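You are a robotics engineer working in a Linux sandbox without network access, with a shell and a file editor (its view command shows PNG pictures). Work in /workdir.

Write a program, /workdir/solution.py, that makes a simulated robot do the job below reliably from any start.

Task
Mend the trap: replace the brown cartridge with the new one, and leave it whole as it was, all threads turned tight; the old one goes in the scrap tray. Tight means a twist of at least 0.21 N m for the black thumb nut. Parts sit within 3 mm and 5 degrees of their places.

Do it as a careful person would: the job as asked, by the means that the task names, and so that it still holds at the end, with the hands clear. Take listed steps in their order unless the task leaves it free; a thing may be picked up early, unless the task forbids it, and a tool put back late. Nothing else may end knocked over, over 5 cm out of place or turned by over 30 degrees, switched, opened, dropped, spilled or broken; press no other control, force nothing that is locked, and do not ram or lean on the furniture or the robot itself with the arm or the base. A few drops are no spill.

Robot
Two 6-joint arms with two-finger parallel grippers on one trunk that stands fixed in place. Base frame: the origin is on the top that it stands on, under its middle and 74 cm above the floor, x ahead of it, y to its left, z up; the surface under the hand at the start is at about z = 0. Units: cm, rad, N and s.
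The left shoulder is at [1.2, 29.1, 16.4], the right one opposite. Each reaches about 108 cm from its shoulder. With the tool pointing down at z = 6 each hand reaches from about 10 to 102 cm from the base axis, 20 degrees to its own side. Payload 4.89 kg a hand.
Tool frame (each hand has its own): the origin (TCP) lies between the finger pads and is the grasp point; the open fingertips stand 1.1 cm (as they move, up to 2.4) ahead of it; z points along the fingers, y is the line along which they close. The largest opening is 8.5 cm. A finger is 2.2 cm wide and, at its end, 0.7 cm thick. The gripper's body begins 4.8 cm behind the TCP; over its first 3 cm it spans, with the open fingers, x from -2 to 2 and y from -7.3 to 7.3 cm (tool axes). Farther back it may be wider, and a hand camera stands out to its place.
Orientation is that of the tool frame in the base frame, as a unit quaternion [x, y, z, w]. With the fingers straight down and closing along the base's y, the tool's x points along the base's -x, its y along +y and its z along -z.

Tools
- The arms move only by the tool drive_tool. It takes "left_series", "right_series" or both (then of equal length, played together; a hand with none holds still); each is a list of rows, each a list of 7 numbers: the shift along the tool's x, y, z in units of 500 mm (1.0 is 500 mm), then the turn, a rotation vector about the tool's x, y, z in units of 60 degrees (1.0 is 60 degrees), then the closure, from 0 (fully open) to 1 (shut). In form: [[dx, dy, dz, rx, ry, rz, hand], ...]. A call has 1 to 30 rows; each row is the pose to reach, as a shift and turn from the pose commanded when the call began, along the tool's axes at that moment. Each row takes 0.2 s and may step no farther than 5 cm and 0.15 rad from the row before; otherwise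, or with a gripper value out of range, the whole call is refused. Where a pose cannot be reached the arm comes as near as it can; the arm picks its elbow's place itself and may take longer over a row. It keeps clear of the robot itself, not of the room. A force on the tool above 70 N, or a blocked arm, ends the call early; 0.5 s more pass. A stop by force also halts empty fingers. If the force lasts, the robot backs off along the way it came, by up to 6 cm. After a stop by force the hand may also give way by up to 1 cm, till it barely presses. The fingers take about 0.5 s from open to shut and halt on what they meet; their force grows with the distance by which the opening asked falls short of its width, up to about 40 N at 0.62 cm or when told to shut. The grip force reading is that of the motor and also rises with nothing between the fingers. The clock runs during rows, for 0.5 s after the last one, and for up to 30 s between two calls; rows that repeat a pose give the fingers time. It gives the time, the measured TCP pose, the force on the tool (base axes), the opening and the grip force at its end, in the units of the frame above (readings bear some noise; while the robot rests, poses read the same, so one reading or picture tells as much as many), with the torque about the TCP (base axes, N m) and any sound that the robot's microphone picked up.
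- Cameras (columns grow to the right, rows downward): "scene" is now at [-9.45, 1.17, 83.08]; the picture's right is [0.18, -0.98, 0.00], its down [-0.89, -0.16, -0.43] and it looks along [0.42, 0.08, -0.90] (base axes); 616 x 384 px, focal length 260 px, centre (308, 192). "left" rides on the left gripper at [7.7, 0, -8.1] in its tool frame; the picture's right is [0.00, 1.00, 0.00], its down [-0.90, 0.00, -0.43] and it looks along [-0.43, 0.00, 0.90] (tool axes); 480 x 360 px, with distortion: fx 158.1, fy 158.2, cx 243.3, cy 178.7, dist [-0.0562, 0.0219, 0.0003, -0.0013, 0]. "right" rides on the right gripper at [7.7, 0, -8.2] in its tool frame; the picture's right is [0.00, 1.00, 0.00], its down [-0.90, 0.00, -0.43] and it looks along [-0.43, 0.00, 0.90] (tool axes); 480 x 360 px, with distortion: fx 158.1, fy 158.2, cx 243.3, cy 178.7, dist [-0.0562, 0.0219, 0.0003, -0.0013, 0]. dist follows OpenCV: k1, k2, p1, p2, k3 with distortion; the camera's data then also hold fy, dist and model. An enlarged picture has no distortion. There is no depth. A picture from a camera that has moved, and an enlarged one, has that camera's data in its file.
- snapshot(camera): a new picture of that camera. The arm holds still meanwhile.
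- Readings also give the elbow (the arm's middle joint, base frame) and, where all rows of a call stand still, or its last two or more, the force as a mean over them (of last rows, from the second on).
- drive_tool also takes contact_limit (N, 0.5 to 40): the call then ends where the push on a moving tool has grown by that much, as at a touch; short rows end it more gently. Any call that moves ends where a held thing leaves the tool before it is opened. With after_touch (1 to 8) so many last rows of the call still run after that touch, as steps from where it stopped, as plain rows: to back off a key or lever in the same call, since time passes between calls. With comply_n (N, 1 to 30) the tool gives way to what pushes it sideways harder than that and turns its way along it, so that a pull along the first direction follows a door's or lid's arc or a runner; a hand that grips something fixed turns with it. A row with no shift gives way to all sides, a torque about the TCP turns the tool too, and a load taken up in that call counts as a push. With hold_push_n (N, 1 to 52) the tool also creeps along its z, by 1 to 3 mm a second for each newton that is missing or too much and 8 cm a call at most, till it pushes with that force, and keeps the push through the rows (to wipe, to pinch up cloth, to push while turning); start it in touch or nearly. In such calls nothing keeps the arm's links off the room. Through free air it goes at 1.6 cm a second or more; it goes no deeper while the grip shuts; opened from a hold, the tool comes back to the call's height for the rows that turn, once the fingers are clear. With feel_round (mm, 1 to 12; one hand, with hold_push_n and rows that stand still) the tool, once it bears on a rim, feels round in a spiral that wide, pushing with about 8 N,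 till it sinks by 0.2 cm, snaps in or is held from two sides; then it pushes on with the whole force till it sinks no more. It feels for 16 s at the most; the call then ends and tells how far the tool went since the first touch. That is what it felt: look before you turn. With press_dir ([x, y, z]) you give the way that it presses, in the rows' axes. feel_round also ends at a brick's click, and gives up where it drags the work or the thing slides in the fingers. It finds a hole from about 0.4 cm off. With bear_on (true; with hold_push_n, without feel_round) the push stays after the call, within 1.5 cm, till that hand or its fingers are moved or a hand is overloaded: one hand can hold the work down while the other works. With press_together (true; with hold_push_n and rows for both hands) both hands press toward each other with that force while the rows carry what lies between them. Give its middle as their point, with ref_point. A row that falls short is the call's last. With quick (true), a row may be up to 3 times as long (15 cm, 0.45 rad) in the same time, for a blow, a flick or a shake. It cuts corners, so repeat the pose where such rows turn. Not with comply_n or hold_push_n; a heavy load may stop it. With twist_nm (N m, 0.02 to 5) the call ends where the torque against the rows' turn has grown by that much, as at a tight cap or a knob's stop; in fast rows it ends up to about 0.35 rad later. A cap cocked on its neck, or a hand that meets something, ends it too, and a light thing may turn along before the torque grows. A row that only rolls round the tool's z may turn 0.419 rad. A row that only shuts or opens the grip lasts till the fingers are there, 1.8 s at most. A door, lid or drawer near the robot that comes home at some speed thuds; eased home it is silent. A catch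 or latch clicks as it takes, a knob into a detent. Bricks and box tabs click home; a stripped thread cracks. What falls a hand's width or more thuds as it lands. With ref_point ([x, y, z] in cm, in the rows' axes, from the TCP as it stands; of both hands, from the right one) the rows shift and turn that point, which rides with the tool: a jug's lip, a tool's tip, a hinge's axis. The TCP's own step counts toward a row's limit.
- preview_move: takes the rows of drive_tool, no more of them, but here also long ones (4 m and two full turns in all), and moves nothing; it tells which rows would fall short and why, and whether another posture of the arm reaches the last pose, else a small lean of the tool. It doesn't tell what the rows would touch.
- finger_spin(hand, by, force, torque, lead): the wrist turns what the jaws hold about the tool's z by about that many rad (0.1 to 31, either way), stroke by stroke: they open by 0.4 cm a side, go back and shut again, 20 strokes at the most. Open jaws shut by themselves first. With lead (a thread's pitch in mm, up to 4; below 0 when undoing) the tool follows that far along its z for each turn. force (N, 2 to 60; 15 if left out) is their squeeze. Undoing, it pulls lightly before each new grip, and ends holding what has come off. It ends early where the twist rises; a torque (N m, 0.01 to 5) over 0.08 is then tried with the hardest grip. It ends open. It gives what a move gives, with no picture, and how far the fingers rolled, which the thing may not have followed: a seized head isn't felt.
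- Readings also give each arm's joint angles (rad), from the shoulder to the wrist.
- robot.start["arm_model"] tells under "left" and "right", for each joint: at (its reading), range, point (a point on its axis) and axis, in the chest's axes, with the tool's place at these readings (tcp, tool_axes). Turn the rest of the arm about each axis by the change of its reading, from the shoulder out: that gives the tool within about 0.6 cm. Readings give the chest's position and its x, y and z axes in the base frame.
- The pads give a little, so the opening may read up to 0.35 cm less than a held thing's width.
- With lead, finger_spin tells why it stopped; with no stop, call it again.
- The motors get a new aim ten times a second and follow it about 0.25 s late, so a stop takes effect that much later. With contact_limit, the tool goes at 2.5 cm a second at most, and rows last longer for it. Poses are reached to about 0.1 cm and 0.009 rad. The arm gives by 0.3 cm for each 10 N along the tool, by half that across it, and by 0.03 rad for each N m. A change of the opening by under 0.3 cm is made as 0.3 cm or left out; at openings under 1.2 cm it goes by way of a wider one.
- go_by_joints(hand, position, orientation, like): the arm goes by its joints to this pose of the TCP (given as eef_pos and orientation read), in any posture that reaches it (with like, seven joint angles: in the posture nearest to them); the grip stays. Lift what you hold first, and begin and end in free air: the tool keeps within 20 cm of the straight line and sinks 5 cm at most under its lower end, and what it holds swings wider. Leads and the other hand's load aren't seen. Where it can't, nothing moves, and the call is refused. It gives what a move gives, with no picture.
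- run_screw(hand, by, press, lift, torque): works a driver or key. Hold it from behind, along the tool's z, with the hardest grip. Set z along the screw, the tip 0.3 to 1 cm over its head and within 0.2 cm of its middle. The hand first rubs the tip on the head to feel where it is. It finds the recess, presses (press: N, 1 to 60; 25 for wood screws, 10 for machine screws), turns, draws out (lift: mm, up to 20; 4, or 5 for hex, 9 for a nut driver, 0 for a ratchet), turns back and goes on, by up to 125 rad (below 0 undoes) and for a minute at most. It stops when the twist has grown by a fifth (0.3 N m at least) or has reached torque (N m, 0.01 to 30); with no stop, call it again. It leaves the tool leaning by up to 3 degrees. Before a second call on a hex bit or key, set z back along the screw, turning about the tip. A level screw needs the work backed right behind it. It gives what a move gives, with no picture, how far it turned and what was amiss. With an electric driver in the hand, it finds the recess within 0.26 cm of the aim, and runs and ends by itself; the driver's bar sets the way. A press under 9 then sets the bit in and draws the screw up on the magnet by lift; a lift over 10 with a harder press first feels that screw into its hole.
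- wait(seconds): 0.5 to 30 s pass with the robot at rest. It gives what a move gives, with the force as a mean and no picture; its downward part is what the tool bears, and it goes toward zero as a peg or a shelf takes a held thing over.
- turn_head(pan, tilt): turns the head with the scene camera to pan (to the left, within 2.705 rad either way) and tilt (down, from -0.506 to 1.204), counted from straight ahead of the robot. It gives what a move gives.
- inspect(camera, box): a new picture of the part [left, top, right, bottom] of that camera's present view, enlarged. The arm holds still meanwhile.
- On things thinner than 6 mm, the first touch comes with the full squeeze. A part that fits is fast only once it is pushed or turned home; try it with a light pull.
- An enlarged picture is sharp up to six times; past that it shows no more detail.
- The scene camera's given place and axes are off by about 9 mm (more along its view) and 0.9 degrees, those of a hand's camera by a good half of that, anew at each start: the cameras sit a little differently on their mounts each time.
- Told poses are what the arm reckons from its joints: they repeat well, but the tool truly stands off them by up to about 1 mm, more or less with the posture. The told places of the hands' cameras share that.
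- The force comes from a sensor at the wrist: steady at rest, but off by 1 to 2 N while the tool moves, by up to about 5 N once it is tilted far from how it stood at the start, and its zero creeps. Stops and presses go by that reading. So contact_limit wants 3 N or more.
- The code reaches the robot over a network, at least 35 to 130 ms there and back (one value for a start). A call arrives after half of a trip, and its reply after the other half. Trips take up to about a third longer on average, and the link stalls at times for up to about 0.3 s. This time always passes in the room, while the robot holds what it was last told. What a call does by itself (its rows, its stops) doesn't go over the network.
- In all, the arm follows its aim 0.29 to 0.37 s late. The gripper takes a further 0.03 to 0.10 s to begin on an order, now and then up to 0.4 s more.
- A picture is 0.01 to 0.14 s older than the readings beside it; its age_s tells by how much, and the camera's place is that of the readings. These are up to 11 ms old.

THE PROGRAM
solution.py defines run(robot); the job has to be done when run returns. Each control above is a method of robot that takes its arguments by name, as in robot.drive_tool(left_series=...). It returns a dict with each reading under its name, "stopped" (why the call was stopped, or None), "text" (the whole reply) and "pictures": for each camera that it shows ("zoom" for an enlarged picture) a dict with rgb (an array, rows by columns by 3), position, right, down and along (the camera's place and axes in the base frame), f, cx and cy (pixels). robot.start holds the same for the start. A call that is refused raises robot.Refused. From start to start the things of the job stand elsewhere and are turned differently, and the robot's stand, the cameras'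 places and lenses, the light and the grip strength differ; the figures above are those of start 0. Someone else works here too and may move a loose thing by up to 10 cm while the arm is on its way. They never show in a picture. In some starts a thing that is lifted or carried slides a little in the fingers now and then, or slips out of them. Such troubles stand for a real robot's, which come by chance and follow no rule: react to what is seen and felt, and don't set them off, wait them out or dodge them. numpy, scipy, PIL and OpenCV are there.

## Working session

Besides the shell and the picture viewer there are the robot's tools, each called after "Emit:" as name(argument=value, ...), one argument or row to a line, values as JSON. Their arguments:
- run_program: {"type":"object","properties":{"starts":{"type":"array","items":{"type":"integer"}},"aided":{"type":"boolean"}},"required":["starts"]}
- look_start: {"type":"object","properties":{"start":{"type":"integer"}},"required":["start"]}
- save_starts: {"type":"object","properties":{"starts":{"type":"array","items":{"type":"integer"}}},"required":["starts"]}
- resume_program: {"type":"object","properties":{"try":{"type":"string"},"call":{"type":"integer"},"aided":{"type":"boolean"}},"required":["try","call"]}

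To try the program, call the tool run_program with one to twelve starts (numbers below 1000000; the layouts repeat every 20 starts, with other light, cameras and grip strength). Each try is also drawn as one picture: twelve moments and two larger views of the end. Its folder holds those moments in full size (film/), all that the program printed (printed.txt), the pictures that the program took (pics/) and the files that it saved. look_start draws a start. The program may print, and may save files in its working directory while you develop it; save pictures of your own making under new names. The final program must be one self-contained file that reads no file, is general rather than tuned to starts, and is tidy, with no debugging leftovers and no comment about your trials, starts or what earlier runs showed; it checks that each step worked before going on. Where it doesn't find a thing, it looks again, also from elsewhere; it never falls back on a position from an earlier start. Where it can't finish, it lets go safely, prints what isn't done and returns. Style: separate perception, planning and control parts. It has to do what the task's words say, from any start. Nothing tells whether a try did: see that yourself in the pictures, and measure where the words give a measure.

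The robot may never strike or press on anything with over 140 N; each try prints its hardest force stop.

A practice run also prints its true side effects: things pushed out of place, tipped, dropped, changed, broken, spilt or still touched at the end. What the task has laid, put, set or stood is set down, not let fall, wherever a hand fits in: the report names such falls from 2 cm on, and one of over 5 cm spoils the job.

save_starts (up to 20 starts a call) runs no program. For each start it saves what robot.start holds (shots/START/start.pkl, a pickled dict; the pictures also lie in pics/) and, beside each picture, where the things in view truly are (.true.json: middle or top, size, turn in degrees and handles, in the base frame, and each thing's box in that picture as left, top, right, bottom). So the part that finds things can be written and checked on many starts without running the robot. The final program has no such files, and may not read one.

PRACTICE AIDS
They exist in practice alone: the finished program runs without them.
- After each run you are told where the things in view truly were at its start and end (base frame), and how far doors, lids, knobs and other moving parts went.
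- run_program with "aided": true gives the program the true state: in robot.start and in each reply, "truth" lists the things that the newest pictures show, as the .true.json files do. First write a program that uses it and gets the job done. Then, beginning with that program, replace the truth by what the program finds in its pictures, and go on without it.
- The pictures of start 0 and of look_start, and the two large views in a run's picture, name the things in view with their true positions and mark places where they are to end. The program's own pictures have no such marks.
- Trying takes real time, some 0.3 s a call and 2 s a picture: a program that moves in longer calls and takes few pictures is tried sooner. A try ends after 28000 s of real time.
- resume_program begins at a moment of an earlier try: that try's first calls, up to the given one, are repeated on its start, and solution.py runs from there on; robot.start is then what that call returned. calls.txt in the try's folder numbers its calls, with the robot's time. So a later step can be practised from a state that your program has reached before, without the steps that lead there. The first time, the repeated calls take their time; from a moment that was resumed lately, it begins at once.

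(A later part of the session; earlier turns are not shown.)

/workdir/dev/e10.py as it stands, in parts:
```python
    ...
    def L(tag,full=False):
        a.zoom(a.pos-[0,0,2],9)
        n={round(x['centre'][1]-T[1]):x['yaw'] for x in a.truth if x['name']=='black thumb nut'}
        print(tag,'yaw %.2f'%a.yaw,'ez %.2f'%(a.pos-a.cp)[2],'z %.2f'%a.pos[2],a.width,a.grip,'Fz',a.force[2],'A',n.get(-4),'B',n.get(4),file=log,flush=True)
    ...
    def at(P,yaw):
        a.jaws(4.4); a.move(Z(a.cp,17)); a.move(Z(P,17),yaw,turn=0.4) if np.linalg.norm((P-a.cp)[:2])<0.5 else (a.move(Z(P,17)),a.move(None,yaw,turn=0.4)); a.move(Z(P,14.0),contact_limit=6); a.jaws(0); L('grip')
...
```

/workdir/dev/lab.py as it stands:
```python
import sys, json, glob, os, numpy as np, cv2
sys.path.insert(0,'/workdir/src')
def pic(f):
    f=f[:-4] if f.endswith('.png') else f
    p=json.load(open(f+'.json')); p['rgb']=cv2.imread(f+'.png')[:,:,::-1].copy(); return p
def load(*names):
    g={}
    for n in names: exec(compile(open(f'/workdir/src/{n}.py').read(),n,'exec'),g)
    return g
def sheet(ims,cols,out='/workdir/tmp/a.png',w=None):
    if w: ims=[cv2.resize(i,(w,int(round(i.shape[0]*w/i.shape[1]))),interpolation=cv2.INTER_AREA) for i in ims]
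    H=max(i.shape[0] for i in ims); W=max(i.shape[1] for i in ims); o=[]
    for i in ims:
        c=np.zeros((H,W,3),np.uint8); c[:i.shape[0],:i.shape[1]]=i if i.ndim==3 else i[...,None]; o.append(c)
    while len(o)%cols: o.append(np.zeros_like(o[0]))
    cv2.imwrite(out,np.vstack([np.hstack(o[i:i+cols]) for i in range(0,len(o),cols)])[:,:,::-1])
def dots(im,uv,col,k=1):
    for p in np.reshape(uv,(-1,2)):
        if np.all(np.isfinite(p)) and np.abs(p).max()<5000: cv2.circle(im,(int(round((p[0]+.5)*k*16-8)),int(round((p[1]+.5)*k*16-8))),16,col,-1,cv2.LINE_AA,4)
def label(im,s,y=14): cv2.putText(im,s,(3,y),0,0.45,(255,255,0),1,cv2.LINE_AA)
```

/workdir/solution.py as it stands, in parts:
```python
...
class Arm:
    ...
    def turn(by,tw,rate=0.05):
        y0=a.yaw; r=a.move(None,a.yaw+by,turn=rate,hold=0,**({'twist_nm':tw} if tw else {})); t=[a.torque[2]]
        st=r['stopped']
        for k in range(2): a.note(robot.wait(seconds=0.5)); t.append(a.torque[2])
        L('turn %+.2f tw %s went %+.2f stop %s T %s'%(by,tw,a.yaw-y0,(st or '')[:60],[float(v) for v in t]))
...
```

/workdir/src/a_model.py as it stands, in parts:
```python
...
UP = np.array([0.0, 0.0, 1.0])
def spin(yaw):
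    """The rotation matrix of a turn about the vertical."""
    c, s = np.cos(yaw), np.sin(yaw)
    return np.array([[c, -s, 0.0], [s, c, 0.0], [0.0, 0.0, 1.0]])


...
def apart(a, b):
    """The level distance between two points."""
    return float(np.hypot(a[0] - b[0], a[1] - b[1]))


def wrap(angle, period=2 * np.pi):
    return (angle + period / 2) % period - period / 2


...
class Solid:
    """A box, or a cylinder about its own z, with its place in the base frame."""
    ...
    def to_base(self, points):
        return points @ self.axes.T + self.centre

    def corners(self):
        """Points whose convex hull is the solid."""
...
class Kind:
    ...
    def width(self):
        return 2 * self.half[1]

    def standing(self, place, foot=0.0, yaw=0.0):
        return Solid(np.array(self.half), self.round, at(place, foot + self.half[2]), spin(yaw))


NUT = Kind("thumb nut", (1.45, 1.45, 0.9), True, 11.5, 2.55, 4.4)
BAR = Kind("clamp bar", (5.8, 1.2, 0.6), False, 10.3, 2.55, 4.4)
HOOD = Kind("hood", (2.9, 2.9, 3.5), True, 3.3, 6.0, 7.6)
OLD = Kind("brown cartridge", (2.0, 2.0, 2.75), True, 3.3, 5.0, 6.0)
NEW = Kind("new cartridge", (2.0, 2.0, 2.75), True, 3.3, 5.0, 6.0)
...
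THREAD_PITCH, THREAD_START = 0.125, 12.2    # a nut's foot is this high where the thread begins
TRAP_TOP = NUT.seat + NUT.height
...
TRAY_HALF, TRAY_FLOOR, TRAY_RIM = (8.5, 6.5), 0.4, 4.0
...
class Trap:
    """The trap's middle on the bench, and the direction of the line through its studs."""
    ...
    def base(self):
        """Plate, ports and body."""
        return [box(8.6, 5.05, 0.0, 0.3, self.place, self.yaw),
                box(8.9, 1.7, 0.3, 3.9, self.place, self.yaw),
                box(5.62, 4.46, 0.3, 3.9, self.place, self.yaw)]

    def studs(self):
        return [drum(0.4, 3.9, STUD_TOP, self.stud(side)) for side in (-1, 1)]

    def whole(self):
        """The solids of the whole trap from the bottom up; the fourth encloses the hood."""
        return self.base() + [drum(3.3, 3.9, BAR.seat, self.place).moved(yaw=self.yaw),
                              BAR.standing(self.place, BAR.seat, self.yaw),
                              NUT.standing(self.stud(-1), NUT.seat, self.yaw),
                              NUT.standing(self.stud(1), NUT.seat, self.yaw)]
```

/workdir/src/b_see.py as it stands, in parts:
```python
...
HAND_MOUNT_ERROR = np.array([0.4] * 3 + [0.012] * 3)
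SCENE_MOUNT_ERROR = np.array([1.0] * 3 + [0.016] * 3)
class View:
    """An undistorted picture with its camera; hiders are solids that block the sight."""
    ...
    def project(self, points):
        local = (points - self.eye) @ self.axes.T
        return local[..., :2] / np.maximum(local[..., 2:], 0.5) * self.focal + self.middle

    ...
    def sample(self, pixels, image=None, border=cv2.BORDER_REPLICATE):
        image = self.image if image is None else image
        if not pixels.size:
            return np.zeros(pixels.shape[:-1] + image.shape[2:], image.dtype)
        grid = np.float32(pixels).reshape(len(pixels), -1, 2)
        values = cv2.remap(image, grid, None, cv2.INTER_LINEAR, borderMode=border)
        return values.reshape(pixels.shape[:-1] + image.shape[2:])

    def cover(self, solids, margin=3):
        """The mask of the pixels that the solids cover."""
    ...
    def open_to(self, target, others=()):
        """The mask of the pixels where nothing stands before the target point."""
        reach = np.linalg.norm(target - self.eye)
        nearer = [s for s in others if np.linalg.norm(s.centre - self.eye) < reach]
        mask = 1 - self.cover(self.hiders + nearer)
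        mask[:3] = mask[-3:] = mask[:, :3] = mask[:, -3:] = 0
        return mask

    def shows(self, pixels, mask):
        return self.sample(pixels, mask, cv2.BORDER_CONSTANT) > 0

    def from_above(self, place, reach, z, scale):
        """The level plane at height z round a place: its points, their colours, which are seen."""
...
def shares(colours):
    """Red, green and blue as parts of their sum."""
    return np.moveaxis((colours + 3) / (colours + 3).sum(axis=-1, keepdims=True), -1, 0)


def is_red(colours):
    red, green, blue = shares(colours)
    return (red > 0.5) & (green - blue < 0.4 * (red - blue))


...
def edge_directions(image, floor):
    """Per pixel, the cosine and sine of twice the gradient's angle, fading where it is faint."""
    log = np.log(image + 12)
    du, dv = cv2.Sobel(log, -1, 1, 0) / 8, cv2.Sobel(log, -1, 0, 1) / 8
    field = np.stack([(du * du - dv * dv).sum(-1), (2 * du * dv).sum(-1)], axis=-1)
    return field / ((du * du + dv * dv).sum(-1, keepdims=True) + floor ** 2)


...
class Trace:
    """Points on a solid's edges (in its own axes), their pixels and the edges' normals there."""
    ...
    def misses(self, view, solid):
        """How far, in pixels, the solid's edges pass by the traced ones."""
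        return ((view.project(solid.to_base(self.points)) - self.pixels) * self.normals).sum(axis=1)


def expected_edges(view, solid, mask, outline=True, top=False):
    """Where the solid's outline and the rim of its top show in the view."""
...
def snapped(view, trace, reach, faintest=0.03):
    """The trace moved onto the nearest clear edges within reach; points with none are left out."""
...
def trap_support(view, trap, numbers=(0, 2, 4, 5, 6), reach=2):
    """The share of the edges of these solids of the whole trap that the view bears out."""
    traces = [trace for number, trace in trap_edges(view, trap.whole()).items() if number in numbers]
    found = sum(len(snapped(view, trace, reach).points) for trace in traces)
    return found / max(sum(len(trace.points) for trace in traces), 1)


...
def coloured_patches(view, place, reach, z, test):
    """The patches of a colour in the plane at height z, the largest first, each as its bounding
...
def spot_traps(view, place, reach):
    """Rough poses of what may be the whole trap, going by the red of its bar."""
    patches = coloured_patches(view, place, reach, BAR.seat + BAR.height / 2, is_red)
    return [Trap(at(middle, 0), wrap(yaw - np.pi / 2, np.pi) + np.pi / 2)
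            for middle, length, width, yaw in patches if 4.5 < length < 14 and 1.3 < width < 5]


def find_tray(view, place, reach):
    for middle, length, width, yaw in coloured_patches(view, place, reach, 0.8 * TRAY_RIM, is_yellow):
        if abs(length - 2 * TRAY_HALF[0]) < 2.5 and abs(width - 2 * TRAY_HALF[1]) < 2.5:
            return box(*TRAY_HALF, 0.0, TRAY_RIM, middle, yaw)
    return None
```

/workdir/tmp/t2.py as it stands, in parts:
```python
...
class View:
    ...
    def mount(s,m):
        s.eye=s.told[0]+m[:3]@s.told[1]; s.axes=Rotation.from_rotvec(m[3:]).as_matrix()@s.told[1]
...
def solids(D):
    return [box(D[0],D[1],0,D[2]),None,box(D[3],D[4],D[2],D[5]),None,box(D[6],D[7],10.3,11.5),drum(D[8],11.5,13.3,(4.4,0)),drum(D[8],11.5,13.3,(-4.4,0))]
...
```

View /workdir/tmp/a.png

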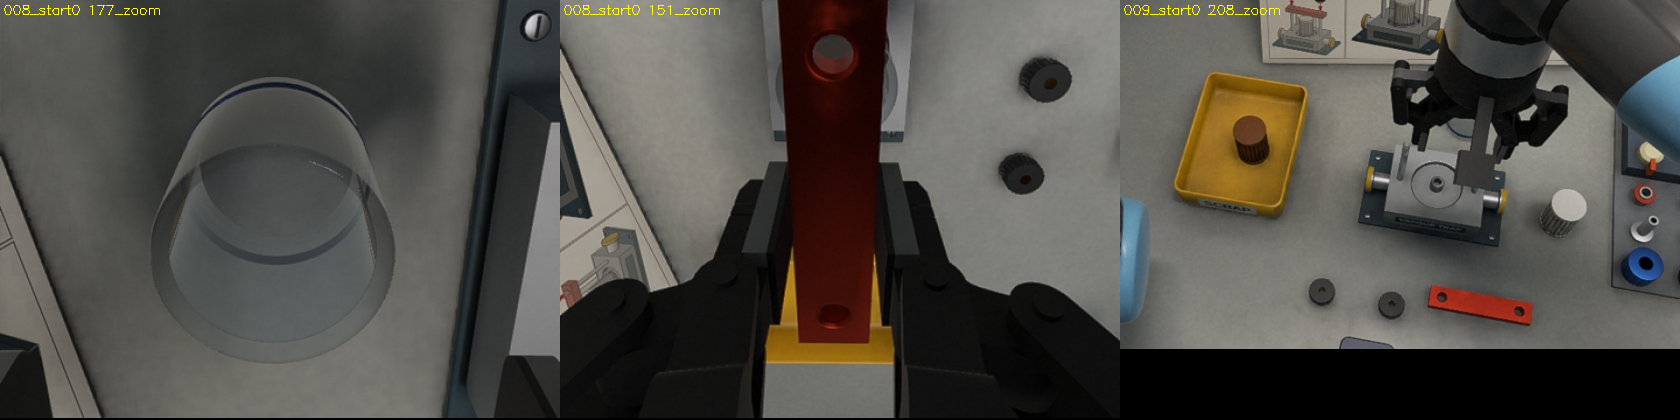

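```bash
cd /workdir; cat > src/c_parts.py <<'EOF'


# ---- Loose parts ----------------------------------------------------------------------

def ring_places(view, radius, z, place, reach, count):
    """The places where level rings of this radius, at this height, show most clearly."""
    scale = float(np.clip(view.scale(at(place, z)), 6, 10))
    points, colours, seen = view.from_above(place, reach + radius + 0.5, z, scale)
    field = edge_directions(cv2.GaussianBlur(colours, (0, 0), 0.7), 0.02) * seen[..., None]
    steps = np.arange(-int(radius * scale) - 3, int(radius * scale) + 4)
    u, v = np.meshgrid(steps, steps)
    ring, angle = np.exp(-0.5 * (np.hypot(u, v) - radius * scale) ** 2), 2 * np.arctan2(v, u)
    match = sum(cv2.filter2D(field[..., k], -1, np.float32(ring * wave(angle) / ring.sum()),
                             borderType=cv2.BORDER_CONSTANT) for k, wave in enumerate((np.cos, np.sin)))
    peaks = (match == ndimage.maximum_filter(match, int(1.5 * scale))) & (match > 0.08)
    peaks &= np.linalg.norm(points[..., :2] - place[:2], axis=-1) <= reach
    return points[peaks][np.argsort(-match[peaks])[:count]]


def fit_solid(view, solid, mask, trace_of, turning):
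    """Shift the solid level, and turn it if so asked, until its edges lie on the picture's."""
    for slack in (0.45, 0.25, 0.12):
        reach = max(2, round(slack * view.scale(solid.centre)))
        trace = trace_of(view, solid, mask, reach)
        if len(trace.points) < 12:
            break

        def residuals(values, start=solid, trace=trace):
            moved = start.moved((*values[:2], 0), turning * values[2])
            return np.r_[trace.misses(view, moved), values * [1, 1, 3]]

        values = least_squares(residuals, np.zeros(3), loss="cauchy", f_scale=0.25 * reach, max_nfev=15).x
        solid = solid.moved((*values[:2], 0), turning * values[2])
    return solid


def outline_trace(view, solid, mask, reach):
    return snapped(view, expected_edges(view, solid, mask), reach, 0.05)


def rim_trace(view, solid, mask, reach):
    return snapped(view, expected_edges(view, solid, mask, outline=False, top=True), reach, 0.015)


def expected_band(view, solid, mask):
    a = np.linspace(0, 2 * np.pi, 72, endpoint=False)
    points = np.c_[solid.half[0] * np.cos(a), solid.half[0] * np.sin(a), 0 * a + HOOD_BAND - solid.half[2]]
    pixels = view.project(solid.to_base(points))
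    along = np.roll(pixels, 1, axis=0) - np.roll(pixels, -1, axis=0)
    normals = along[:, ::-1] * [1, -1] / (np.linalg.norm(along, axis=1, keepdims=True) + 1e-9)
    return Trace(points, pixels, normals)[view.shows(pixels, mask)]


def band_trace(view, solid, mask, reach):
    """The hood's band: the middle of a line that is darker and bluer than both its sides."""
    trace = expected_band(view, solid, mask)
    side = max(2, round(0.22 * view.scale(solid.centre)))
    steps = np.arange(-reach - side, reach + side + 1)
    across = steps[None, :, None, None] * trace.normals[:, None, None]
    along = np.arange(-2, 3)[None, None, :, None] * (trace.normals[:, ::-1] * [1, -1])[:, None, None]
    log = np.log(view.sample(trace.pixels[:, None, None] + across + along).mean(axis=2) + 12)
    ink = log[..., 2] - 0.8 * (log[..., 0] + log[..., 1])
    ridge = ink[:, side:-side] - np.maximum(ink[:, :-2 * side], ink[:, 2 * side:])
    peak = ridge.max(axis=1, keepdims=True, initial=0)
    near = np.abs(steps[side:-side] - steps[side:-side][ridge.argmax(axis=1)][:, None]) <= side
    weight = np.maximum(ridge - 0.4 * peak, 0) * near + 1e-9
    offsets = weight @ steps[side:-side] / weight.sum(axis=1)
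    moved = Trace(trace.points, trace.pixels + offsets[:, None] * trace.normals, trace.normals)
    return moved[peak[:, 0] > 0.04]


def support(view, solid, mask, trace_of, expected):
    """The share of the expected edge points that the picture bears out closely."""
    scale = view.scale(solid.centre)
    trace = trace_of(view, solid, mask, max(2, round(0.15 * scale)))
    close = np.abs(trace.misses(view, solid)) < max(0.8, 0.08 * scale)
    return close.sum() / max(len(expected.points), 1)


def colours_of(view, solid, mask):
    """The colours within the solid's outline, and those of a strip round it."""
    pad = max(2, round(0.2 * view.scale(solid.centre)))
    body = view.cover([solid], 0)
    inner = cv2.erode(body, np.ones((pad + 1, pad + 1))) & mask
    strip = (view.cover([solid], 3 * pad) - view.cover([solid], pad)) & mask
    return view.image[inner > 0], view.image[strip > 0]


def ribbing(view, solid, mask):
    """How strongly lengthwise stripes show on the side of a cylinder, as a share of its brightness."""
    eye = (view.eye - solid.centre) @ solid.axes
    distance = np.hypot(eye[0], eye[1])
    if distance < 1.5 * solid.half[0]:
        return 0.0
    a = np.arctan2(eye[1], eye[0]) + np.linspace(-0.7, 0.7, 60) * np.arccos(solid.half[0] / distance)
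    a, z = np.meshgrid(a, np.linspace(-0.7, 0.6, 12))
    pixels = view.project(solid.to_base(np.stack([np.cos(a), np.sin(a), z], axis=-1) * solid.half))
    log = np.log(view.sample(pixels).mean(axis=-1) + 12)
    stripes = (log - ndimage.gaussian_filter1d(log, 4, axis=1)) * view.shows(pixels, mask)
    return float(np.sqrt(max(np.mean(stripes[:6].mean(axis=0) * stripes[6:].mean(axis=0)), 0)))


def ramp(value, low, high):
    return float(np.clip((value - low) / (high - low), 0, 1))


def likeness(view, kind, solid, mask):
    """How well, from 0 to 1, the picture shows a part of this kind just there."""
    outline = expected_edges(view, solid, mask)
    inside, around = colours_of(view, solid, mask)
    if len(outline.points) < 0.5 * solid.edges(view.eye)[2].sum() or min(len(inside), len(around)) < 20:
        return 0.0
    if kind is HOOD:
        band = expected_band(view, solid, mask)
        found = band_trace(view, solid, mask, 2).pixels
        if len(found) < 12:
            return 0.0
        red, _, blue = shares(view.sample(found))
        around_red, _, around_blue = shares(around)
        bluer = np.median(blue - red) - np.median(around_blue - around_red)
        return (support(view, solid, mask, band_trace, band) * ramp(bluer, 0.0, 0.025)
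                * ramp(np.median(np.ptp(shares(inside), axis=0)), 0.2, 0.1))
    edges = support(view, solid, mask, outline_trace, outline)
    if kind is BAR:
        return edges * ramp(is_red(inside).mean() - is_red(around).mean(), 0.3, 0.7)
    red, _, blue = np.median(shares(inside), axis=1)
    darkness = np.median(inside.mean(axis=1)) / np.median(around.mean(axis=1))
    if kind is NUT:
        return edges * ramp(darkness, 0.85, 0.6) * ramp(abs(red - blue), 0.2, 0.12)
    if kind is OLD:
        return edges * ramp(red - blue, 0.08, 0.15) * ramp(darkness, 0.95, 0.75)
    rim = expected_edges(view, solid, mask, outline=False, top=True)
    return (support(view, solid, mask, rim_trace, rim) * ramp(abs(red - blue), 0.16, 0.1)
            * ramp(darkness, 0.45, 0.65) * (0.35 + 0.65 * ramp(ribbing(view, solid, mask), 0.005, 0.025)))


TRACES = {NUT: outline_trace, BAR: outline_trace, HOOD: band_trace, OLD: outline_trace, NEW: rim_trace}


def standing_guesses(view, kind, place, reach, floor):
    if kind is BAR:
        patches = coloured_patches(view, place, reach + 7, floor + BAR.height / 2, is_red)
        return [BAR.standing(middle, floor, yaw) for middle, length, width, yaw in patches
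                if length > 7 and width < 5 and apart(middle, place) <= reach + 1]
    z = floor + (HOOD_BAND if kind is HOOD else kind.height)
    count = int(np.clip(reach, 3, 20))
    return [kind.standing(point, floor) for point in ring_places(view, kind.half[0], z, place, reach, count)]


def find_parts(view, kind, place, reach, others=(), floor=0.0):
    """The sightings of parts of a kind within reach of a place, as (likeness, solid), best first."""
    sightings = []
    for guess in standing_guesses(view, kind, place, reach, floor):
        mask = view.open_to(guess.centre, others)
        solid = fit_solid(view, guess, mask, TRACES[kind], kind is BAR)
        sightings.append((likeness(view, kind, solid, mask), solid))
    return sorted(sightings, key=lambda sighting: -sighting[0])


# ---- Everything else on the bench -----------------------------------------------------

def bare_bench(view, place, reach, known):
    """Points of the bench round a place, and which of them are bare: part of the one wide, smooth
    surface in the picture, or hidden by the known solids."""
    scale = 4
    points, colours, seen = view.from_above(place, reach, 0.0, scale)
    log = cv2.GaussianBlur(np.log(colours + 12), (0, 0), 0.8)
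    slope = np.sqrt((cv2.Sobel(log, -1, 1, 0) ** 2 + cv2.Sobel(log, -1, 0, 1) ** 2).mean(-1)) / 8
    hidden = view.shows(view.project(points), view.cover(known, round(1.3 * view.scale(at(place, 0)))))
    rough = cv2.morphologyEx(np.uint8((slope > 0.028) & ~hidden), cv2.MORPH_CLOSE, np.ones((7, 7)))
    specks, _ = ndimage.label(rough)
    rough = (np.bincount(specks.ravel()) > 1.5 * scale ** 2)[specks] & (rough > 0)
    regions, _ = ndimage.label(~rough & seen)
    return points, regions == 1 + np.bincount(regions.ravel(), minlength=2)[1:].argmax()
EOF
cat > tmp/t4.py <<'EOF'
import sys,time,re; sys.path.insert(0,'dev')
from lab import *
globals().update(load('a_model','b_see','c_parts'))
ims=[]
for s in (1,2,4,5,7,8,9,11,12,13,17,19):
    d=f'runs/010_start{s}'; fs=sorted(glob.glob(d+'/pics/*_zoom.png')); L=json.load(open(d+'/log.json')); T=np.array(L['T']); tp=Trap(T,np.pi/2)
    P=np.array([x for x in L['t0'] if x['name']=='new cartridge'][0]['centre'])
    sv=View(pic(fs[0]),np.load(d+'/smount.npy')); t0=time.time()
    S=find_parts(sv,NEW,T,36,tp.whole()); f=lambda S:[(round(float(q),2),np.round(x.centre-P,2)[:2].tolist()) for q,x in S[:2]]
    o=[f(S),'%.1fs'%(time.time()-t0)]
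    for k,reach in ((5,8),(6,2)):
        v=View(pic(fs[k]),np.load(d+'/mount.npy')); o.append(f(find_parts(v,NEW,P,reach,tp.whole())))
    print(s,*o)
    pts,bare=bare_bench(sv,(28,0),42,tp.whole()+[find_tray(sv,(28,0),45),S[0][1]])
    im=np.clip(sv.from_above((28,0),42,0,4)[1],0,255).astype(np.uint8); im[~bare]=im[~bare]//2+np.uint8([100,0,100]); ims.append(im[::-1,::-1][40:290])
sheet(ims,4)
EOF
python3 tmp/t4.py
```

```text
1 [(0.94, [0.04, -0.06]), (0.52, [-13.66, -22.96])] 0.2s [(0.96, [0.02, -0.01]), (0.23, [2.16, -3.43])] [(0.88, [0.0, 0.0])]
2 [(0.64, [0.09, -0.02]), (0.48, [-0.3, -24.35])] 0.2s [(0.92, [0.06, 0.02]), (0.27, [1.23, -0.1])] [(0.92, [0.05, 0.01]), (0.29, [1.62, 0.47])]
4 [(0.78, [0.06, -0.04]), (0.47, [-9.11, -23.3])] 0.2s [(0.78, [0.08, -0.04]), (0.48, [-1.7, -3.48])] [(0.96, [0.01, -0.07]), (0.15, [1.54, 0.31])]
5 [(1.0, [-0.13, -0.07]), (0.49, [23.58, -17.38])] 0.2s [(1.0, [-0.0, -0.08]), (0.32, [-1.44, -1.15])] [(0.94, [-0.03, -0.01]), (0.15, [0.66, -1.74])]
7 [(0.75, [0.05, -0.01]), (0.48, [1.87, -36.61])] 0.2s [(1.0, [0.09, 0.04]), (0.4, [-2.06, -5.92])] [(0.9, [0.08, 0.02]), (0.34, [0.52, 1.65])]
8 [(1.0, [-0.04, -0.02]), (0.56, [27.31, -10.23])] 0.2s [(1.0, [-0.07, 0.01]), (0.24, [-0.23, -1.24])] [(1.0, [-0.04, 0.06]), (0.48, [-1.72, 0.5])]
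9 [(1.0, [-0.04, -0.1]), (0.62, [13.59, -17.53])] 0.2s [(0.98, [0.02, -0.13]), (0.26, [0.0, -1.45])] [(1.0, [-0.02, -0.03]), (0.45, [1.26, -1.19])]
11 [(1.0, [-0.02, -0.01]), (0.48, [9.77, -18.99])] 0.2s [(0.92, [-0.02, -0.03]), (0.39, [4.89, 0.12])] [(1.0, [0.0, 0.02]), (0.26, [0.13, -1.59])]
12 [(0.83, [-0.01, -0.02]), (0.47, [-12.4, -34.38])] 0.2s [(1.0, [0.04, -0.05]), (0.4, [-1.75, -0.42])] [(0.96, [0.03, -0.08]), (0.62, [1.33, -0.47])]
13 [(1.0, [-0.05, -0.05]), (0.52, [13.49, -11.01])] 0.2s [(0.94, [-0.01, 0.0]), (0.26, [3.51, 1.97])] [(1.0, [0.02, 0.08]), (0.52, [-1.54, -1.02])]
17 [(1.0, [-0.12, -0.04]), (0.61, [37.62, 32.83])] 0.2s [(0.94, [-0.11, -0.06]), (0.32, [-0.2, -1.7])] [(0.2, [-0.58, 0.52]), (0.19, [0.62, -2.03])]
19 [(0.74, [0.05, -0.0]), (0.54, [2.72, -30.29])] 0.2s [(1.0, [0.09, 0.05]), (0.43, [4.28, 0.02])] [(0.9, [0.1, 0.0]), (0.24, [-0.63, 1.86])]
```

View /workdir/tmp/a.png

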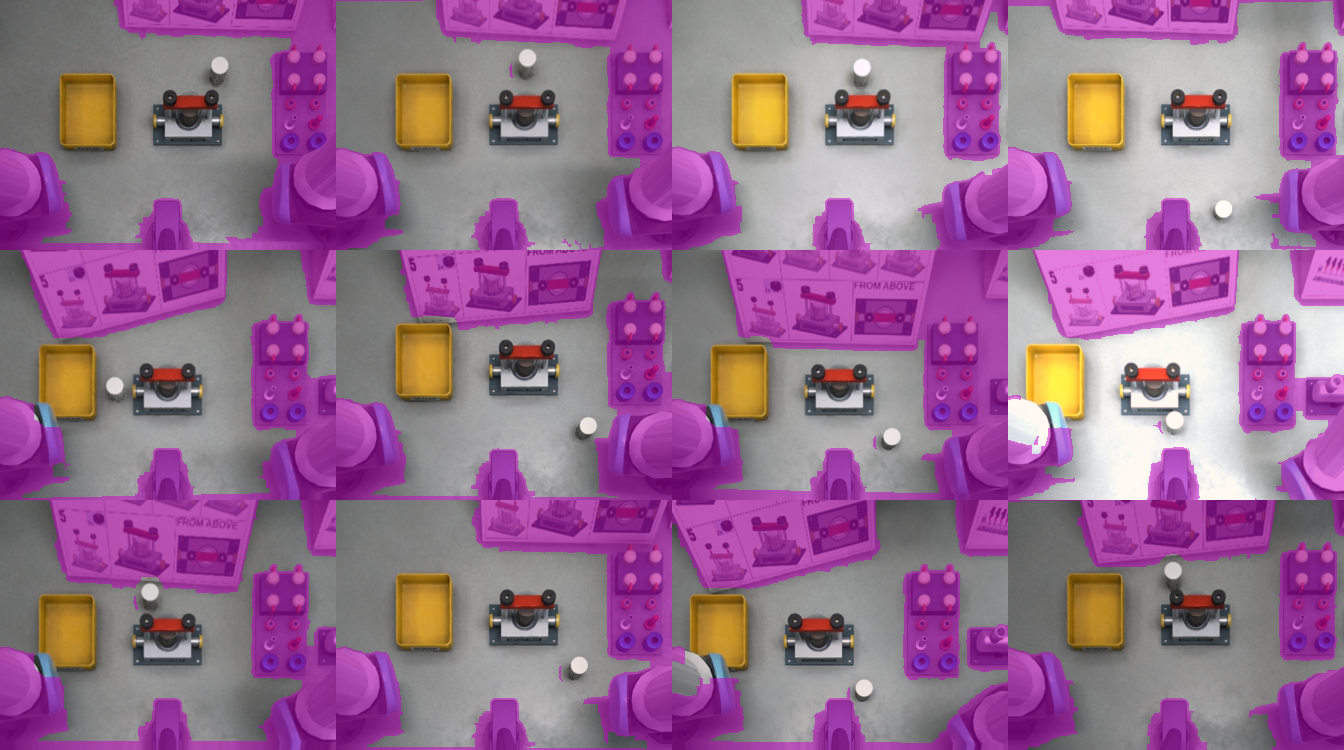

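```bash
cd /workdir; cat > src/d_plan.py <<'EOF'


# ======================================================================================
# Planning
# ======================================================================================

TIP = 2.4            # the fingertips stand at most this far ahead of the grasp point
CAMERA = np.array([7.7, 0.0, -8.1])
YAWS = np.radians(np.arange(-105, 196, 15))


def tool_axes(yaw, lean=0.0):
    """The tool's axes: fingers down, leant about the line along which they close, then turned."""
    return spin(yaw) @ Rotation.from_rotvec([0, np.pi + lean, 0]).as_matrix()


def hand_blocks(opening):
    """The hand as boxes in the tool frame, each as its (low, high) along x, y and z."""
    blocks = [((-2.0, 2.0), (-7.3, 7.3), (-12.0, -4.8)),
              ((-4.5, 4.5), (-4.5, 4.5), (-12.0, -7.5)),
              ((2.0, 10.0), (-2.5, 2.5), (-12.0, -6.0)),
              ((-6.0, 6.0), (-6.0, 6.0), (-24.0, -12.0))]
    for side in (-1, 1):
        for half, thickness, z in ((1.1, 0.8, (0.5, TIP)), (1.3, 1.6, (-1.3, 0.5)), (2.0, 3.0, (-4.8, -1.3))):
            blocks.append(((-half, half), sorted((side * opening / 2, side * (opening / 2 + thickness))), z))
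    return np.array(blocks)


def finger_solids(position, axes, opening):
    """The fingers and their knuckles, which hide part of the hand camera's view."""
    blocks = hand_blocks(opening)
    return [Solid(np.ptp(block, axis=1) / 2, False, position + axes @ block.mean(axis=1), axes)
            for block in (blocks[0], *blocks[4:])]


def skin(blocks):
    """Points about 1 cm apart through the blocks."""
    grids = [np.meshgrid(*(np.linspace(low, high, int(np.ceil(high - low)) + 1) for low, high in block))
             for block in blocks]
    return np.vstack([np.stack(grid, axis=-1).reshape(-1, 3) for grid in grids])


class Room:
    """How high things stand over the bench, on a grid, and how much space that leaves the hand."""
    CELL, LEVEL, TALLEST = 0.5, 1.0, 27.0

    def __init__(self, corner, heights):
        self.corner, self.heights = corner, heights
        self._gaps = {}

    @classmethod
    def from_bare(cls, points, bare):
        """What is not bare bench counts as the higher the farther it reaches from bare bench."""
        stride = round(cls.CELL / (points[1, 0, 0] - points[0, 0, 0]))
        depth = ndimage.distance_transform_edt(~bare[::stride, ::stride]) * cls.CELL
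        return cls(points[0, 0, :2], np.where(depth > 0, np.minimum(3 + 1.5 * depth, cls.TALLEST), 0))

    def including(self, solids, tray=None):
        heights = self.heights.copy()
        for solid in solids:
            heights = np.maximum(heights, self._footprint(solid, -1) * solid.corners()[:, 2].max())
        if tray is not None:
            heights = np.maximum(heights, self._footprint(tray, 2) * TRAY_RIM)
        return Room(self.corner, heights)

    def _footprint(self, solid, line):
        cells = (solid.corners()[:, :2] - self.corner) / self.CELL
        hull = cv2.convexHull(np.int32(np.round(cells[:, ::-1])))
        return cv2.drawContours(np.zeros(self.heights.shape, np.uint8), [hull], 0, 1, line)

    def gap(self, points, level):
        """The level distance from the points to whatever stands higher than the level."""
        if level not in self._gaps:
            taken = np.pad(self.heights > level, 1, constant_values=level < self.TALLEST)
            free = ndimage.distance_transform_edt(~taken) - ndimage.distance_transform_edt(taken)
            self._gaps[level] = free[1:-1, 1:-1] * self.CELL if taken.any() else self.heights * 0 + 99
        cells = np.clip(np.round((points[..., :2] - self.corner) / self.CELL).astype(int),
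                        0, np.array(self.heights.shape) - 1)
        return self._gaps[level][cells[..., 0], cells[..., 1]]

    def clearance(self, positions, yaw, opening, lean=0.0):
        """The least level gap round the hand at these positions, all of one height."""
        positions = np.atleast_2d(positions)
        points = skin(hand_blocks(opening)) @ tool_axes(yaw, lean).T
        levels = np.maximum(np.floor((points[:, 2] + positions[0, 2] - 0.3) / self.LEVEL), 0) * self.LEVEL
        columns, lowest = np.round(points[:, :2]), np.argsort(levels)
        lowest = lowest[np.unique(columns[lowest], axis=0, return_index=True)[1]]
        points, levels = points[lowest], levels[lowest]
        return np.min([self.gap(positions[:, None] + points[levels == level], level).min(axis=1)
                       for level in np.unique(levels)], axis=0)


def aligned_yaws(direction, period=np.pi):
    """The hand's yaws at which its x lies along a level direction."""
    options = direction + period * np.arange(-4, 5)
    return options[(options > YAWS[0] - 0.3) & (options < YAWS[-1] + 0.1)]


def heading(vector):
    return float(np.arctan2(vector[1], vector[0]))


def ranked_yaws(room, position, opening, options, now):
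    """The yaws by merit: room for the hand first, then a short turn from the present one."""
    merit = [min(room.clearance(position, yaw, opening)[0], 3.0) - 0.15 * abs(yaw - now) for yaw in options]
    return [float(options[k]) for k in np.argsort(merit)[::-1]]


def parking_spots(room, kind, trap, keep_off, options):
    """Poses of the hand for setting a part down on bare bench near the trap, the best first."""
    steps = np.arange(-26.0, 26.5, 1.0)
    spots = np.array([at(trap.place + (x, y, 0), kind.hang) for x in steps for y in steps])
    spots = spots[room.gap(spots, 0.0) > kind.half[1] + 2.5]
    cost = np.linalg.norm(spots - trap.place, axis=1) / 12
    for place, distance in keep_off:
        cost += np.maximum(distance - np.linalg.norm(spots[:, :2] - place[:2], axis=1), 0)
    ranked = []
    for yaw in options if len(spots) else ():
        rim = kind.standing((0, 0), 0.0, yaw).corners()
        margin = np.minimum(room.gap(spots[:, None] + rim, 0.0).min(axis=1) - 1.0,
                            room.clearance(spots, yaw, kind.opening + 1))
        ranked += [(price, spot, float(yaw)) for price, spot, room_left
                   in zip(cost - np.minimum(margin, 2.5), spots, margin) if room_left > 0.5]
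    chosen = []
    for _, spot, yaw in sorted(ranked, key=lambda entry: entry[0]):
        if all(apart(spot, other) > 3 or abs(yaw - other_yaw) > 1 for other, other_yaw in chosen):
            chosen.append((spot, yaw))
            if len(chosen) == 20:
                break
    return chosen
EOF
cat > src/e_ctl.py <<'EOF'


# ======================================================================================
# Control
# ======================================================================================

FULL_OPENING = 8.5
STROKE = 2.8         # the wrist rolls this far to either side of its middle
GIVE = 0.03          # cm that the arm gives along the tool for each newton


class Setback(Exception):
    """A step did not work; it may be tried again."""


class Slipped(Setback):
    """The held part has left the fingers."""


class Hand:
    """One arm and its gripper, moved to poses given by position, yaw and lean."""

    def __init__(self, robot, side):
        self.robot, self.side = robot, side
        self.held_width = None
        self.note(robot.start)
        self.closure = float(np.clip(1 - self.width / FULL_OPENING, 0, 1))
        self.yaw = self.lean = 0.0
        self.resync(self.yaw)

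    def note(self, reply):
        side = self.side
        self.position = np.array(reply[f"{side}_eef_pos"], float)
        self.axes = Rotation.from_quat(reply[f"{side}_orientation"]).as_matrix()
        self.width = reply[f"{side}_width"]
        self.force = np.array(reply.get(f"{side}_mean force", reply[f"{side}_contact_force"]), float)
        self.wrist = reply[f"{side}_joint angles"][-1]
        return reply

    def resync(self, near_yaw):
        """Take the measured pose for the commanded one, as after a stop."""
        self.aim, self.aim_axes = self.position.copy(), self.axes
        self.yaw = near_yaw + wrap(heading(self.axes[:, 1]) - np.pi / 2 - near_yaw)

    def _drive(self, rows, **guards):
        series = [[*map(float, np.r_[shift / 50, turn / np.radians(60)]), self.closure] for shift, turn in rows]
        return self.note(self.robot.drive_tool(**{f"{self.side}_series": series}, **guards)).get("stopped")

    def _check_hold(self):
        if self.held_width and self.width < 0.5 * self.held_width:
            self.held_width = None
            raise Slipped("the part slipped out of the fingers")

    def _row(self, position, axes):
        return (position - self.aim) @ self.aim_axes, Rotation.from_matrix(self.aim_axes.T @ axes).as_rotvec()

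    def _way(self, start, end, step, turn):
        count = max(1, int(np.ceil(max(np.linalg.norm(end[:3] - start[:3]) / step,
                                       np.linalg.norm(end[3:] - start[3:]) / turn))))
        return list(np.linspace(start, end, count + 1)[1:])

    def glide(self, position=None, yaw=None, lean=None, step=4.0, rest=1, **guards):
        """Move straight to a pose. Returns why the move was stopped, if it was."""
        start = np.r_[self.aim, self.yaw, self.lean]
        end = np.r_[self.aim if position is None else position,
                    self.yaw if yaw is None else yaw, self.lean if lean is None else lean]
        way = self._way(start, end, step, 0.135) + [end] * rest
        size = 30 if np.allclose(start[3:], end[3:], atol=1.4) else 20
        stopped = None
        while way and not stopped:
            poses, way = way[:size], way[size:]
            stopped = self._drive([self._row(p[:3], tool_axes(*p[3:])) for p in poses], **guards)
            self.aim, (self.yaw, self.lean) = poses[-1][:3], poses[-1][3:]
            self.aim_axes = tool_axes(self.yaw, self.lean)
            if stopped or "hold_push_n" in guards:
                self.resync(self.yaw)
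            self._check_hold()
        return stopped

    def move(self, position=None, yaw=None, lean=None, step=4.0):
        """Move through free air."""
        if position is None and lean is None and not self.lean:
            stopped = self.roll(yaw)
        else:
            stopped = self.glide(position, yaw, lean, step)
        missed = np.linalg.norm(self.position - self.aim)
        if missed > 0.15:
            self.resync(self.yaw)
        if stopped or missed > 0.6:
            raise Setback(f"the arm did not get where it should ({stopped or 'out of reach'})")

    def settle(self):
        """Take out what the arm's friction has left between the aim and the measured place."""
        aim = self.aim
        for _ in range(2):
            if np.abs(self.position - aim)[:2].max() > 0.04:
                self.glide(aim + at(aim - self.position, 0))
                self.aim = aim

    def lower(self, z, limit=4.0, slow=2.5):
        """Go straight down to a height, the last part slowly. Returns whether it touched first."""
        if self.aim[2] > z + slow + 0.5 and self.glide(at(self.aim, z + slow), step=0.5, rest=0,
                                                       contact_limit=limit):
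            return True
        return bool(self.glide(at(self.aim, z), step=0.25, contact_limit=limit))

    def roll(self, yaw, pitch=0.0, step=0.41, **guards):
        """Turn about the upright tool's axis, rising by a thread's pitch for each turn."""
        start, count = self.yaw, max(1, int(np.ceil(abs(yaw - self.yaw) / step)))
        turns = np.r_[np.linspace(0, yaw - start, count + 1)[1:], yaw - start]
        stopped = self._drive([(-UP * turn * pitch / (2 * np.pi), -UP * turn) for turn in turns], **guards)
        self.aim = self.aim + UP * turns[-1] * pitch / (2 * np.pi)
        self.aim_axes, self.yaw = self.aim_axes @ spin(-turns[-1]), yaw
        if stopped:
            self.resync((start + yaw) / 2)
        self._check_hold()
        return stopped

    def roll_range(self):
        """The least and the greatest yaw for a stroke of the wrist where the hand now is."""
        middle = self.yaw + self.wrist
        return middle - STROKE, middle + STROKE

    def jaws(self, opening):
        self.held_width = None
        self.closure = float(np.clip(1 - opening / FULL_OPENING, 0, 1))
        if self._drive([(np.zeros(3), np.zeros(3))] * 3):
            self.resync(self.yaw)

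    def grip(self, width, slack=0.35):
        """Shut the fingers. Returns whether they hold something of that width."""
        self.jaws(0)
        if abs(self.width - width) <= slack:
            self.held_width = width
        return self.held_width is not None

    def pull(self, shift):
        """The force with which the held part resists a small shift; the hand then goes back."""
        start = self.aim
        self.glide(rest=2)
        place, force, way = self.position, self.force, shift / np.linalg.norm(shift)
        self.glide(start + shift, step=0.15, rest=2)
        felt = (force - self.force) @ way
        shortfall = (shift - (self.position - place)) @ way
        self.glide(start)
        return (felt + shortfall / GIVE) / 2

    def feel_in(self):
        """Feel round under a light push until the held part sinks in or is held from two sides."""
        self.glide(rest=2, hold_push_n=10, feel_round=4)

    def reaches(self, poses):
        """Whether the arm can go through these (position, yaw, lean) in turn."""
        start, rows = np.r_[self.aim, self.yaw, self.lean], []
        for position, yaw, lean in poses:
            end = np.r_[position, yaw, lean]
            rows += [self._row(p[:3], tool_axes(*p[3:])) for p in self._way(start, end, 15.0, 0.8)]
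            start = end
        series = [[*map(float, np.r_[shift / 50, turn / np.radians(60)]), self.closure] for shift, turn in rows]
        return "every row is in reach" in self.robot.preview_move(**{f"{self.side}_series": series})["text"]


class Eyes:
    """Takes enlarged pictures of a place with the hand's camera or the scene camera."""

    def __init__(self, robot, hand):
        self.robot, self.hand = robot, hand
        self.hand_mount, self.scene_mount = np.zeros(6), np.zeros(6)
        start = robot.start["pictures"][hand.side]
        self._lens = start
        self._eye = (np.array(start["position"]) - hand.position) @ hand.axes
        self._axes = np.array([start[key] for key in ("right", "down", "along")]) @ hand.axes
        self._scene = robot.start["pictures"]["scene"]

    def turn_head(self, pan, tilt):
        self.hand.note(self.robot.turn_head(pan=pan, tilt=tilt))
        self._scene = self.robot.snapshot(camera="scene")["pictures"]["scene"]

    def _zoom(self, camera, whole, pixel, half_height):
        rows, columns = whole["rgb"].shape[:2]
        half = np.array([columns, rows]) * np.clip(half_height / rows, 1 / 12, 0.5)
        middle = np.clip(pixel, half, np.array([columns, rows]) - half)
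        frame = [int(value) for value in np.r_[middle - half, middle + half]]
        return self.robot.inspect(camera=camera, box=frame)["pictures"]["zoom"]

    def from_hand(self, point, reach):
        hand, lens = self.hand, self._lens
        local = self._axes @ ((point - hand.position) @ hand.axes - self._eye)
        depth = max(local[2], 1.0)
        pixel = lens["f"] * local[:2] / depth + (lens["cx"], lens["cy"])
        picture = self._zoom(hand.side, lens, pixel, lens["f"] * reach / depth)
        return View(picture, self.hand_mount, finger_solids(hand.position, hand.axes, hand.width))

    def from_head(self, point, reach):
        whole = View(self._scene, self.scene_mount)
        picture = self._zoom("scene", self._scene, whole.project(point), whole.scale(point) * reach)
        return View(picture, self.scene_mount)
EOF
cat > src/f_job.py <<'EOF'


# ======================================================================================
# The job
# ======================================================================================

LEFT_REST, RIGHT_ASIDE = np.array([50.0, 36.0, 44.0]), np.array([46.0, -30.0, 38.0])
WORKPLACE, WORK_REACH = np.array([28.0, 0.0, 0.0]), 42.0     # the bench in front of the robot
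HIGH, OVERVIEW = 34.0, 21.0                                  # heights of the grasp point
SURE = 0.6                                                   # the likeness that counts as seen
TIGHT = 0.21


@dataclass(eq=False)
class Part:
    """A part and where it is: on the trap (fitted), lying about (solid) or in the hand."""
    kind: Kind
    fitted: bool = False
    side: int = 0           # a fitted nut's stud
    solid: Solid = None     # where it was last seen lying about
    foot: float = NUT.seat  # a fitted nut's height


class Job:
    def __init__(self, robot):
        self.robot = robot
        self.hand, self.left = Hand(robot, "right"), Hand(robot, "left")
        self.eyes = Eyes(robot, self.hand)
        self.nuts = [Part(NUT, True, -1), Part(NUT, True, 1)]
        self.bar, self.hood = Part(BAR, True), Part(HOOD, True)
        self.old, self.new = Part(OLD, True), Part(NEW)
        self.parts = [*self.nuts, self.bar, self.hood, self.old, self.new]
        self.trap = self.tray = self.bench = self.carried = None

    def steps(self):
        first, second = self.nuts
        return [("find the trap", self.survey),
                ("take off the first nut", lambda: self.take_off(first)),
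                ("take off the second nut", lambda: self.take_off(second)),
                ("take off the clamp bar", lambda: self.take_off(self.bar)),
                ("take off the hood", lambda: self.take_off(self.hood)),
                ("put the brown cartridge in the scrap tray", self.scrap),
                ("fit the new cartridge", lambda: self.fit(self.new)),
                ("fit the hood", lambda: self.fit(self.hood)),
                ("fit the clamp bar", lambda: self.fit(self.bar)),
                ("start the first nut", lambda: self.start_nut(second, 1)),
                ("start the second nut", lambda: self.start_nut(first, -1)),
                ("run both nuts down", self.run_down),
                ("tighten both nuts", self.tighten),
                ("check the whole trap", self.check)]

    # ---- What stands where ------------------------------------------------------------

    def fitted_solid(self, part):
        if part.kind is NUT:
            return NUT.standing(self.trap.stud(part.side), part.foot)
        return part.kind.standing(self.trap.place, part.kind.seat, self.trap.yaw)

    def solids(self, without=None):
        parts = [self.fitted_solid(part) if part.fitted else part.solid
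                 for part in self.parts if part is not without]
        return self.trap.base() + self.trap.studs() + [solid for solid in parts if solid is not None]

    def room(self, without=None):
        return self.bench.including(self.solids(without), self.tray)

    def survey(self):
        hand = self.hand
        self.left.move(at(self.left.aim, max(self.left.aim[2], HIGH)), 0.0)
        self.left.move(LEFT_REST, 0.0)
        hand.move(at(hand.aim, max(hand.aim[2], HIGH)), 0.0)
        for pan, tilt in ((0.0, 1.15), (0.5, 1.0), (-0.5, 1.0)):
            if apart(hand.aim, RIGHT_ASIDE) > 10:
                hand.move(RIGHT_ASIDE, 0.0)
            self.eyes.turn_head(pan, tilt)
            centre = spin(pan) @ WORKPLACE
            scene = self.eyes.from_head(centre, 0.66 * WORK_REACH)
            rough = [calibrate([scene], trap, np.full(6, 1e-5), [0.8, 0.8, 0.1])[1:]
                     for trap in spot_traps(scene, centre, WORK_REACH)]
            rough = [trap for trap, share in sorted(rough, key=lambda entry: -entry[1]) if share > 0.8]
            if any(self.measure_trap(trap) for trap in rough[:2]):
                break
        else:
            raise Setback("the trap is not in sight")
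        self.eyes.scene_mount = calibrate([scene], self.trap, SCENE_MOUNT_ERROR, [1e-4] * 3)[0]
        self.tray = find_tray(scene, centre, WORK_REACH) or self.tray
        sightings = find_parts(scene, NEW, self.trap.place, WORK_REACH, self.solids())
        self.new.solid = sightings[0][1] if sightings and sightings[0][0] > SURE else None
        known = self.solids() + ([self.tray] if self.tray else [])
        self.bench = Room.from_bare(*bare_bench(scene, centre, WORK_REACH, known))
        if self.new.solid is None:
            self.search(self.new)

    def measure_trap(self, rough):
        """Look at the trap from all round, and fit its pose and the hand camera's mount."""
        hand, eyes = self.hand, self.eyes
        hand.jaws(FULL_OPENING)
        hand.move(at(hand.aim, max(hand.aim[2], HIGH)), hand.yaw)
        hand.move(at(rough.place, HIGH), rough.yaw - np.pi / 2)
        hand.move(at(rough.place, 26.0))
        eyes.hand_mount = np.zeros(6)
        views = [eyes.from_hand(at(rough.place, 7.0), 13.0)]
        _, trap, share = calibrate(views, rough, np.full(6, 1e-5), [1.5, 1.5, 0.05])
        if share < 0.6:
            return False
        for quarter, along, across in ((-2, 0, 0), (-1, -4, -3), (-1, 4, -3), (0, 0, 0), (1, 0, 0)):
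            hand.move(None, trap.yaw + quarter * np.pi / 2)
            hand.move(at(trap.place + spin(trap.yaw) @ (along, across, 0), 19.0))
            views.append(eyes.from_hand(at(trap.place, 9.0), 8.5))
        mount, trap, share = calibrate(views, trap, HAND_MOUNT_ERROR, [0.7, 0.7, 0.03])
        if share < 0.75:
            return False
        eyes.hand_mount, self.trap = mount, trap
        return True

    def sight(self, part, view, place, reach):
        """Find a part within reach of a place in a view, and note where it is."""
        others = [other.solid for other in self.parts if other is not part and other.solid is not None]
        for match, solid in find_parts(view, part.kind, place, reach, self.solids(part)):
            if match > SURE and all(apart(solid.centre, other.centre) > 2 for other in others):
                part.solid = solid
                return True
        return False

    def search(self, part):
        raise Setback(f"the {part.kind.name} is not in sight")

    # ---- Moving about -----------------------------------------------------------------

    def rise(self, z):
        if self.hand.aim[2] < z - 0.05:
            self.hand.move(at(self.hand.aim, z), step=2.5)

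    def travel(self, position, yaw, z=None):
        """Go to above a position, high enough for the hand and its load to pass over the trap."""
        hand = self.hand
        z = z or TRAP_TOP + 2.5 + (self.carried.kind.hang if self.carried else TIP)
        self.rise(z)
        hand.move(at(position, hand.aim[2]), hand.yaw + np.clip(yaw - hand.yaw, -0.8, 0.8))
        if abs(yaw - hand.yaw) > 1e-3:
            hand.move(None, yaw)
        if hand.aim[2] > z + 0.05:
            hand.move(at(position, z))

    def can_go(self, position, yaw):
        hand = self.hand
        top = max(hand.aim[2], OVERVIEW)
        return hand.reaches([(at(hand.aim, top), hand.yaw, 0.0), (at(position, top), yaw, 0.0),
                             (position, yaw, 0.0)])

    def choose_yaw(self, part, position, options):
        for yaw in ranked_yaws(self.room(part), position, part.kind.opening, options, self.hand.yaw)[:10]:
            if self.can_go(position, yaw):
                return yaw
        raise Setback(f"the hand cannot get at the {part.kind.name}")

    def trap_yaw(self):
        """The yaw at which the fingers close across the line of the studs."""
        return float(min(aligned_yaws(self.trap.yaw), key=lambda yaw: abs(yaw - 0.7)))

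    # ---- Picking up and setting down --------------------------------------------------

    def pick(self, part, position):
        hand, kind = self.hand, part.kind
        hand.move(at(position, hand.aim[2]))
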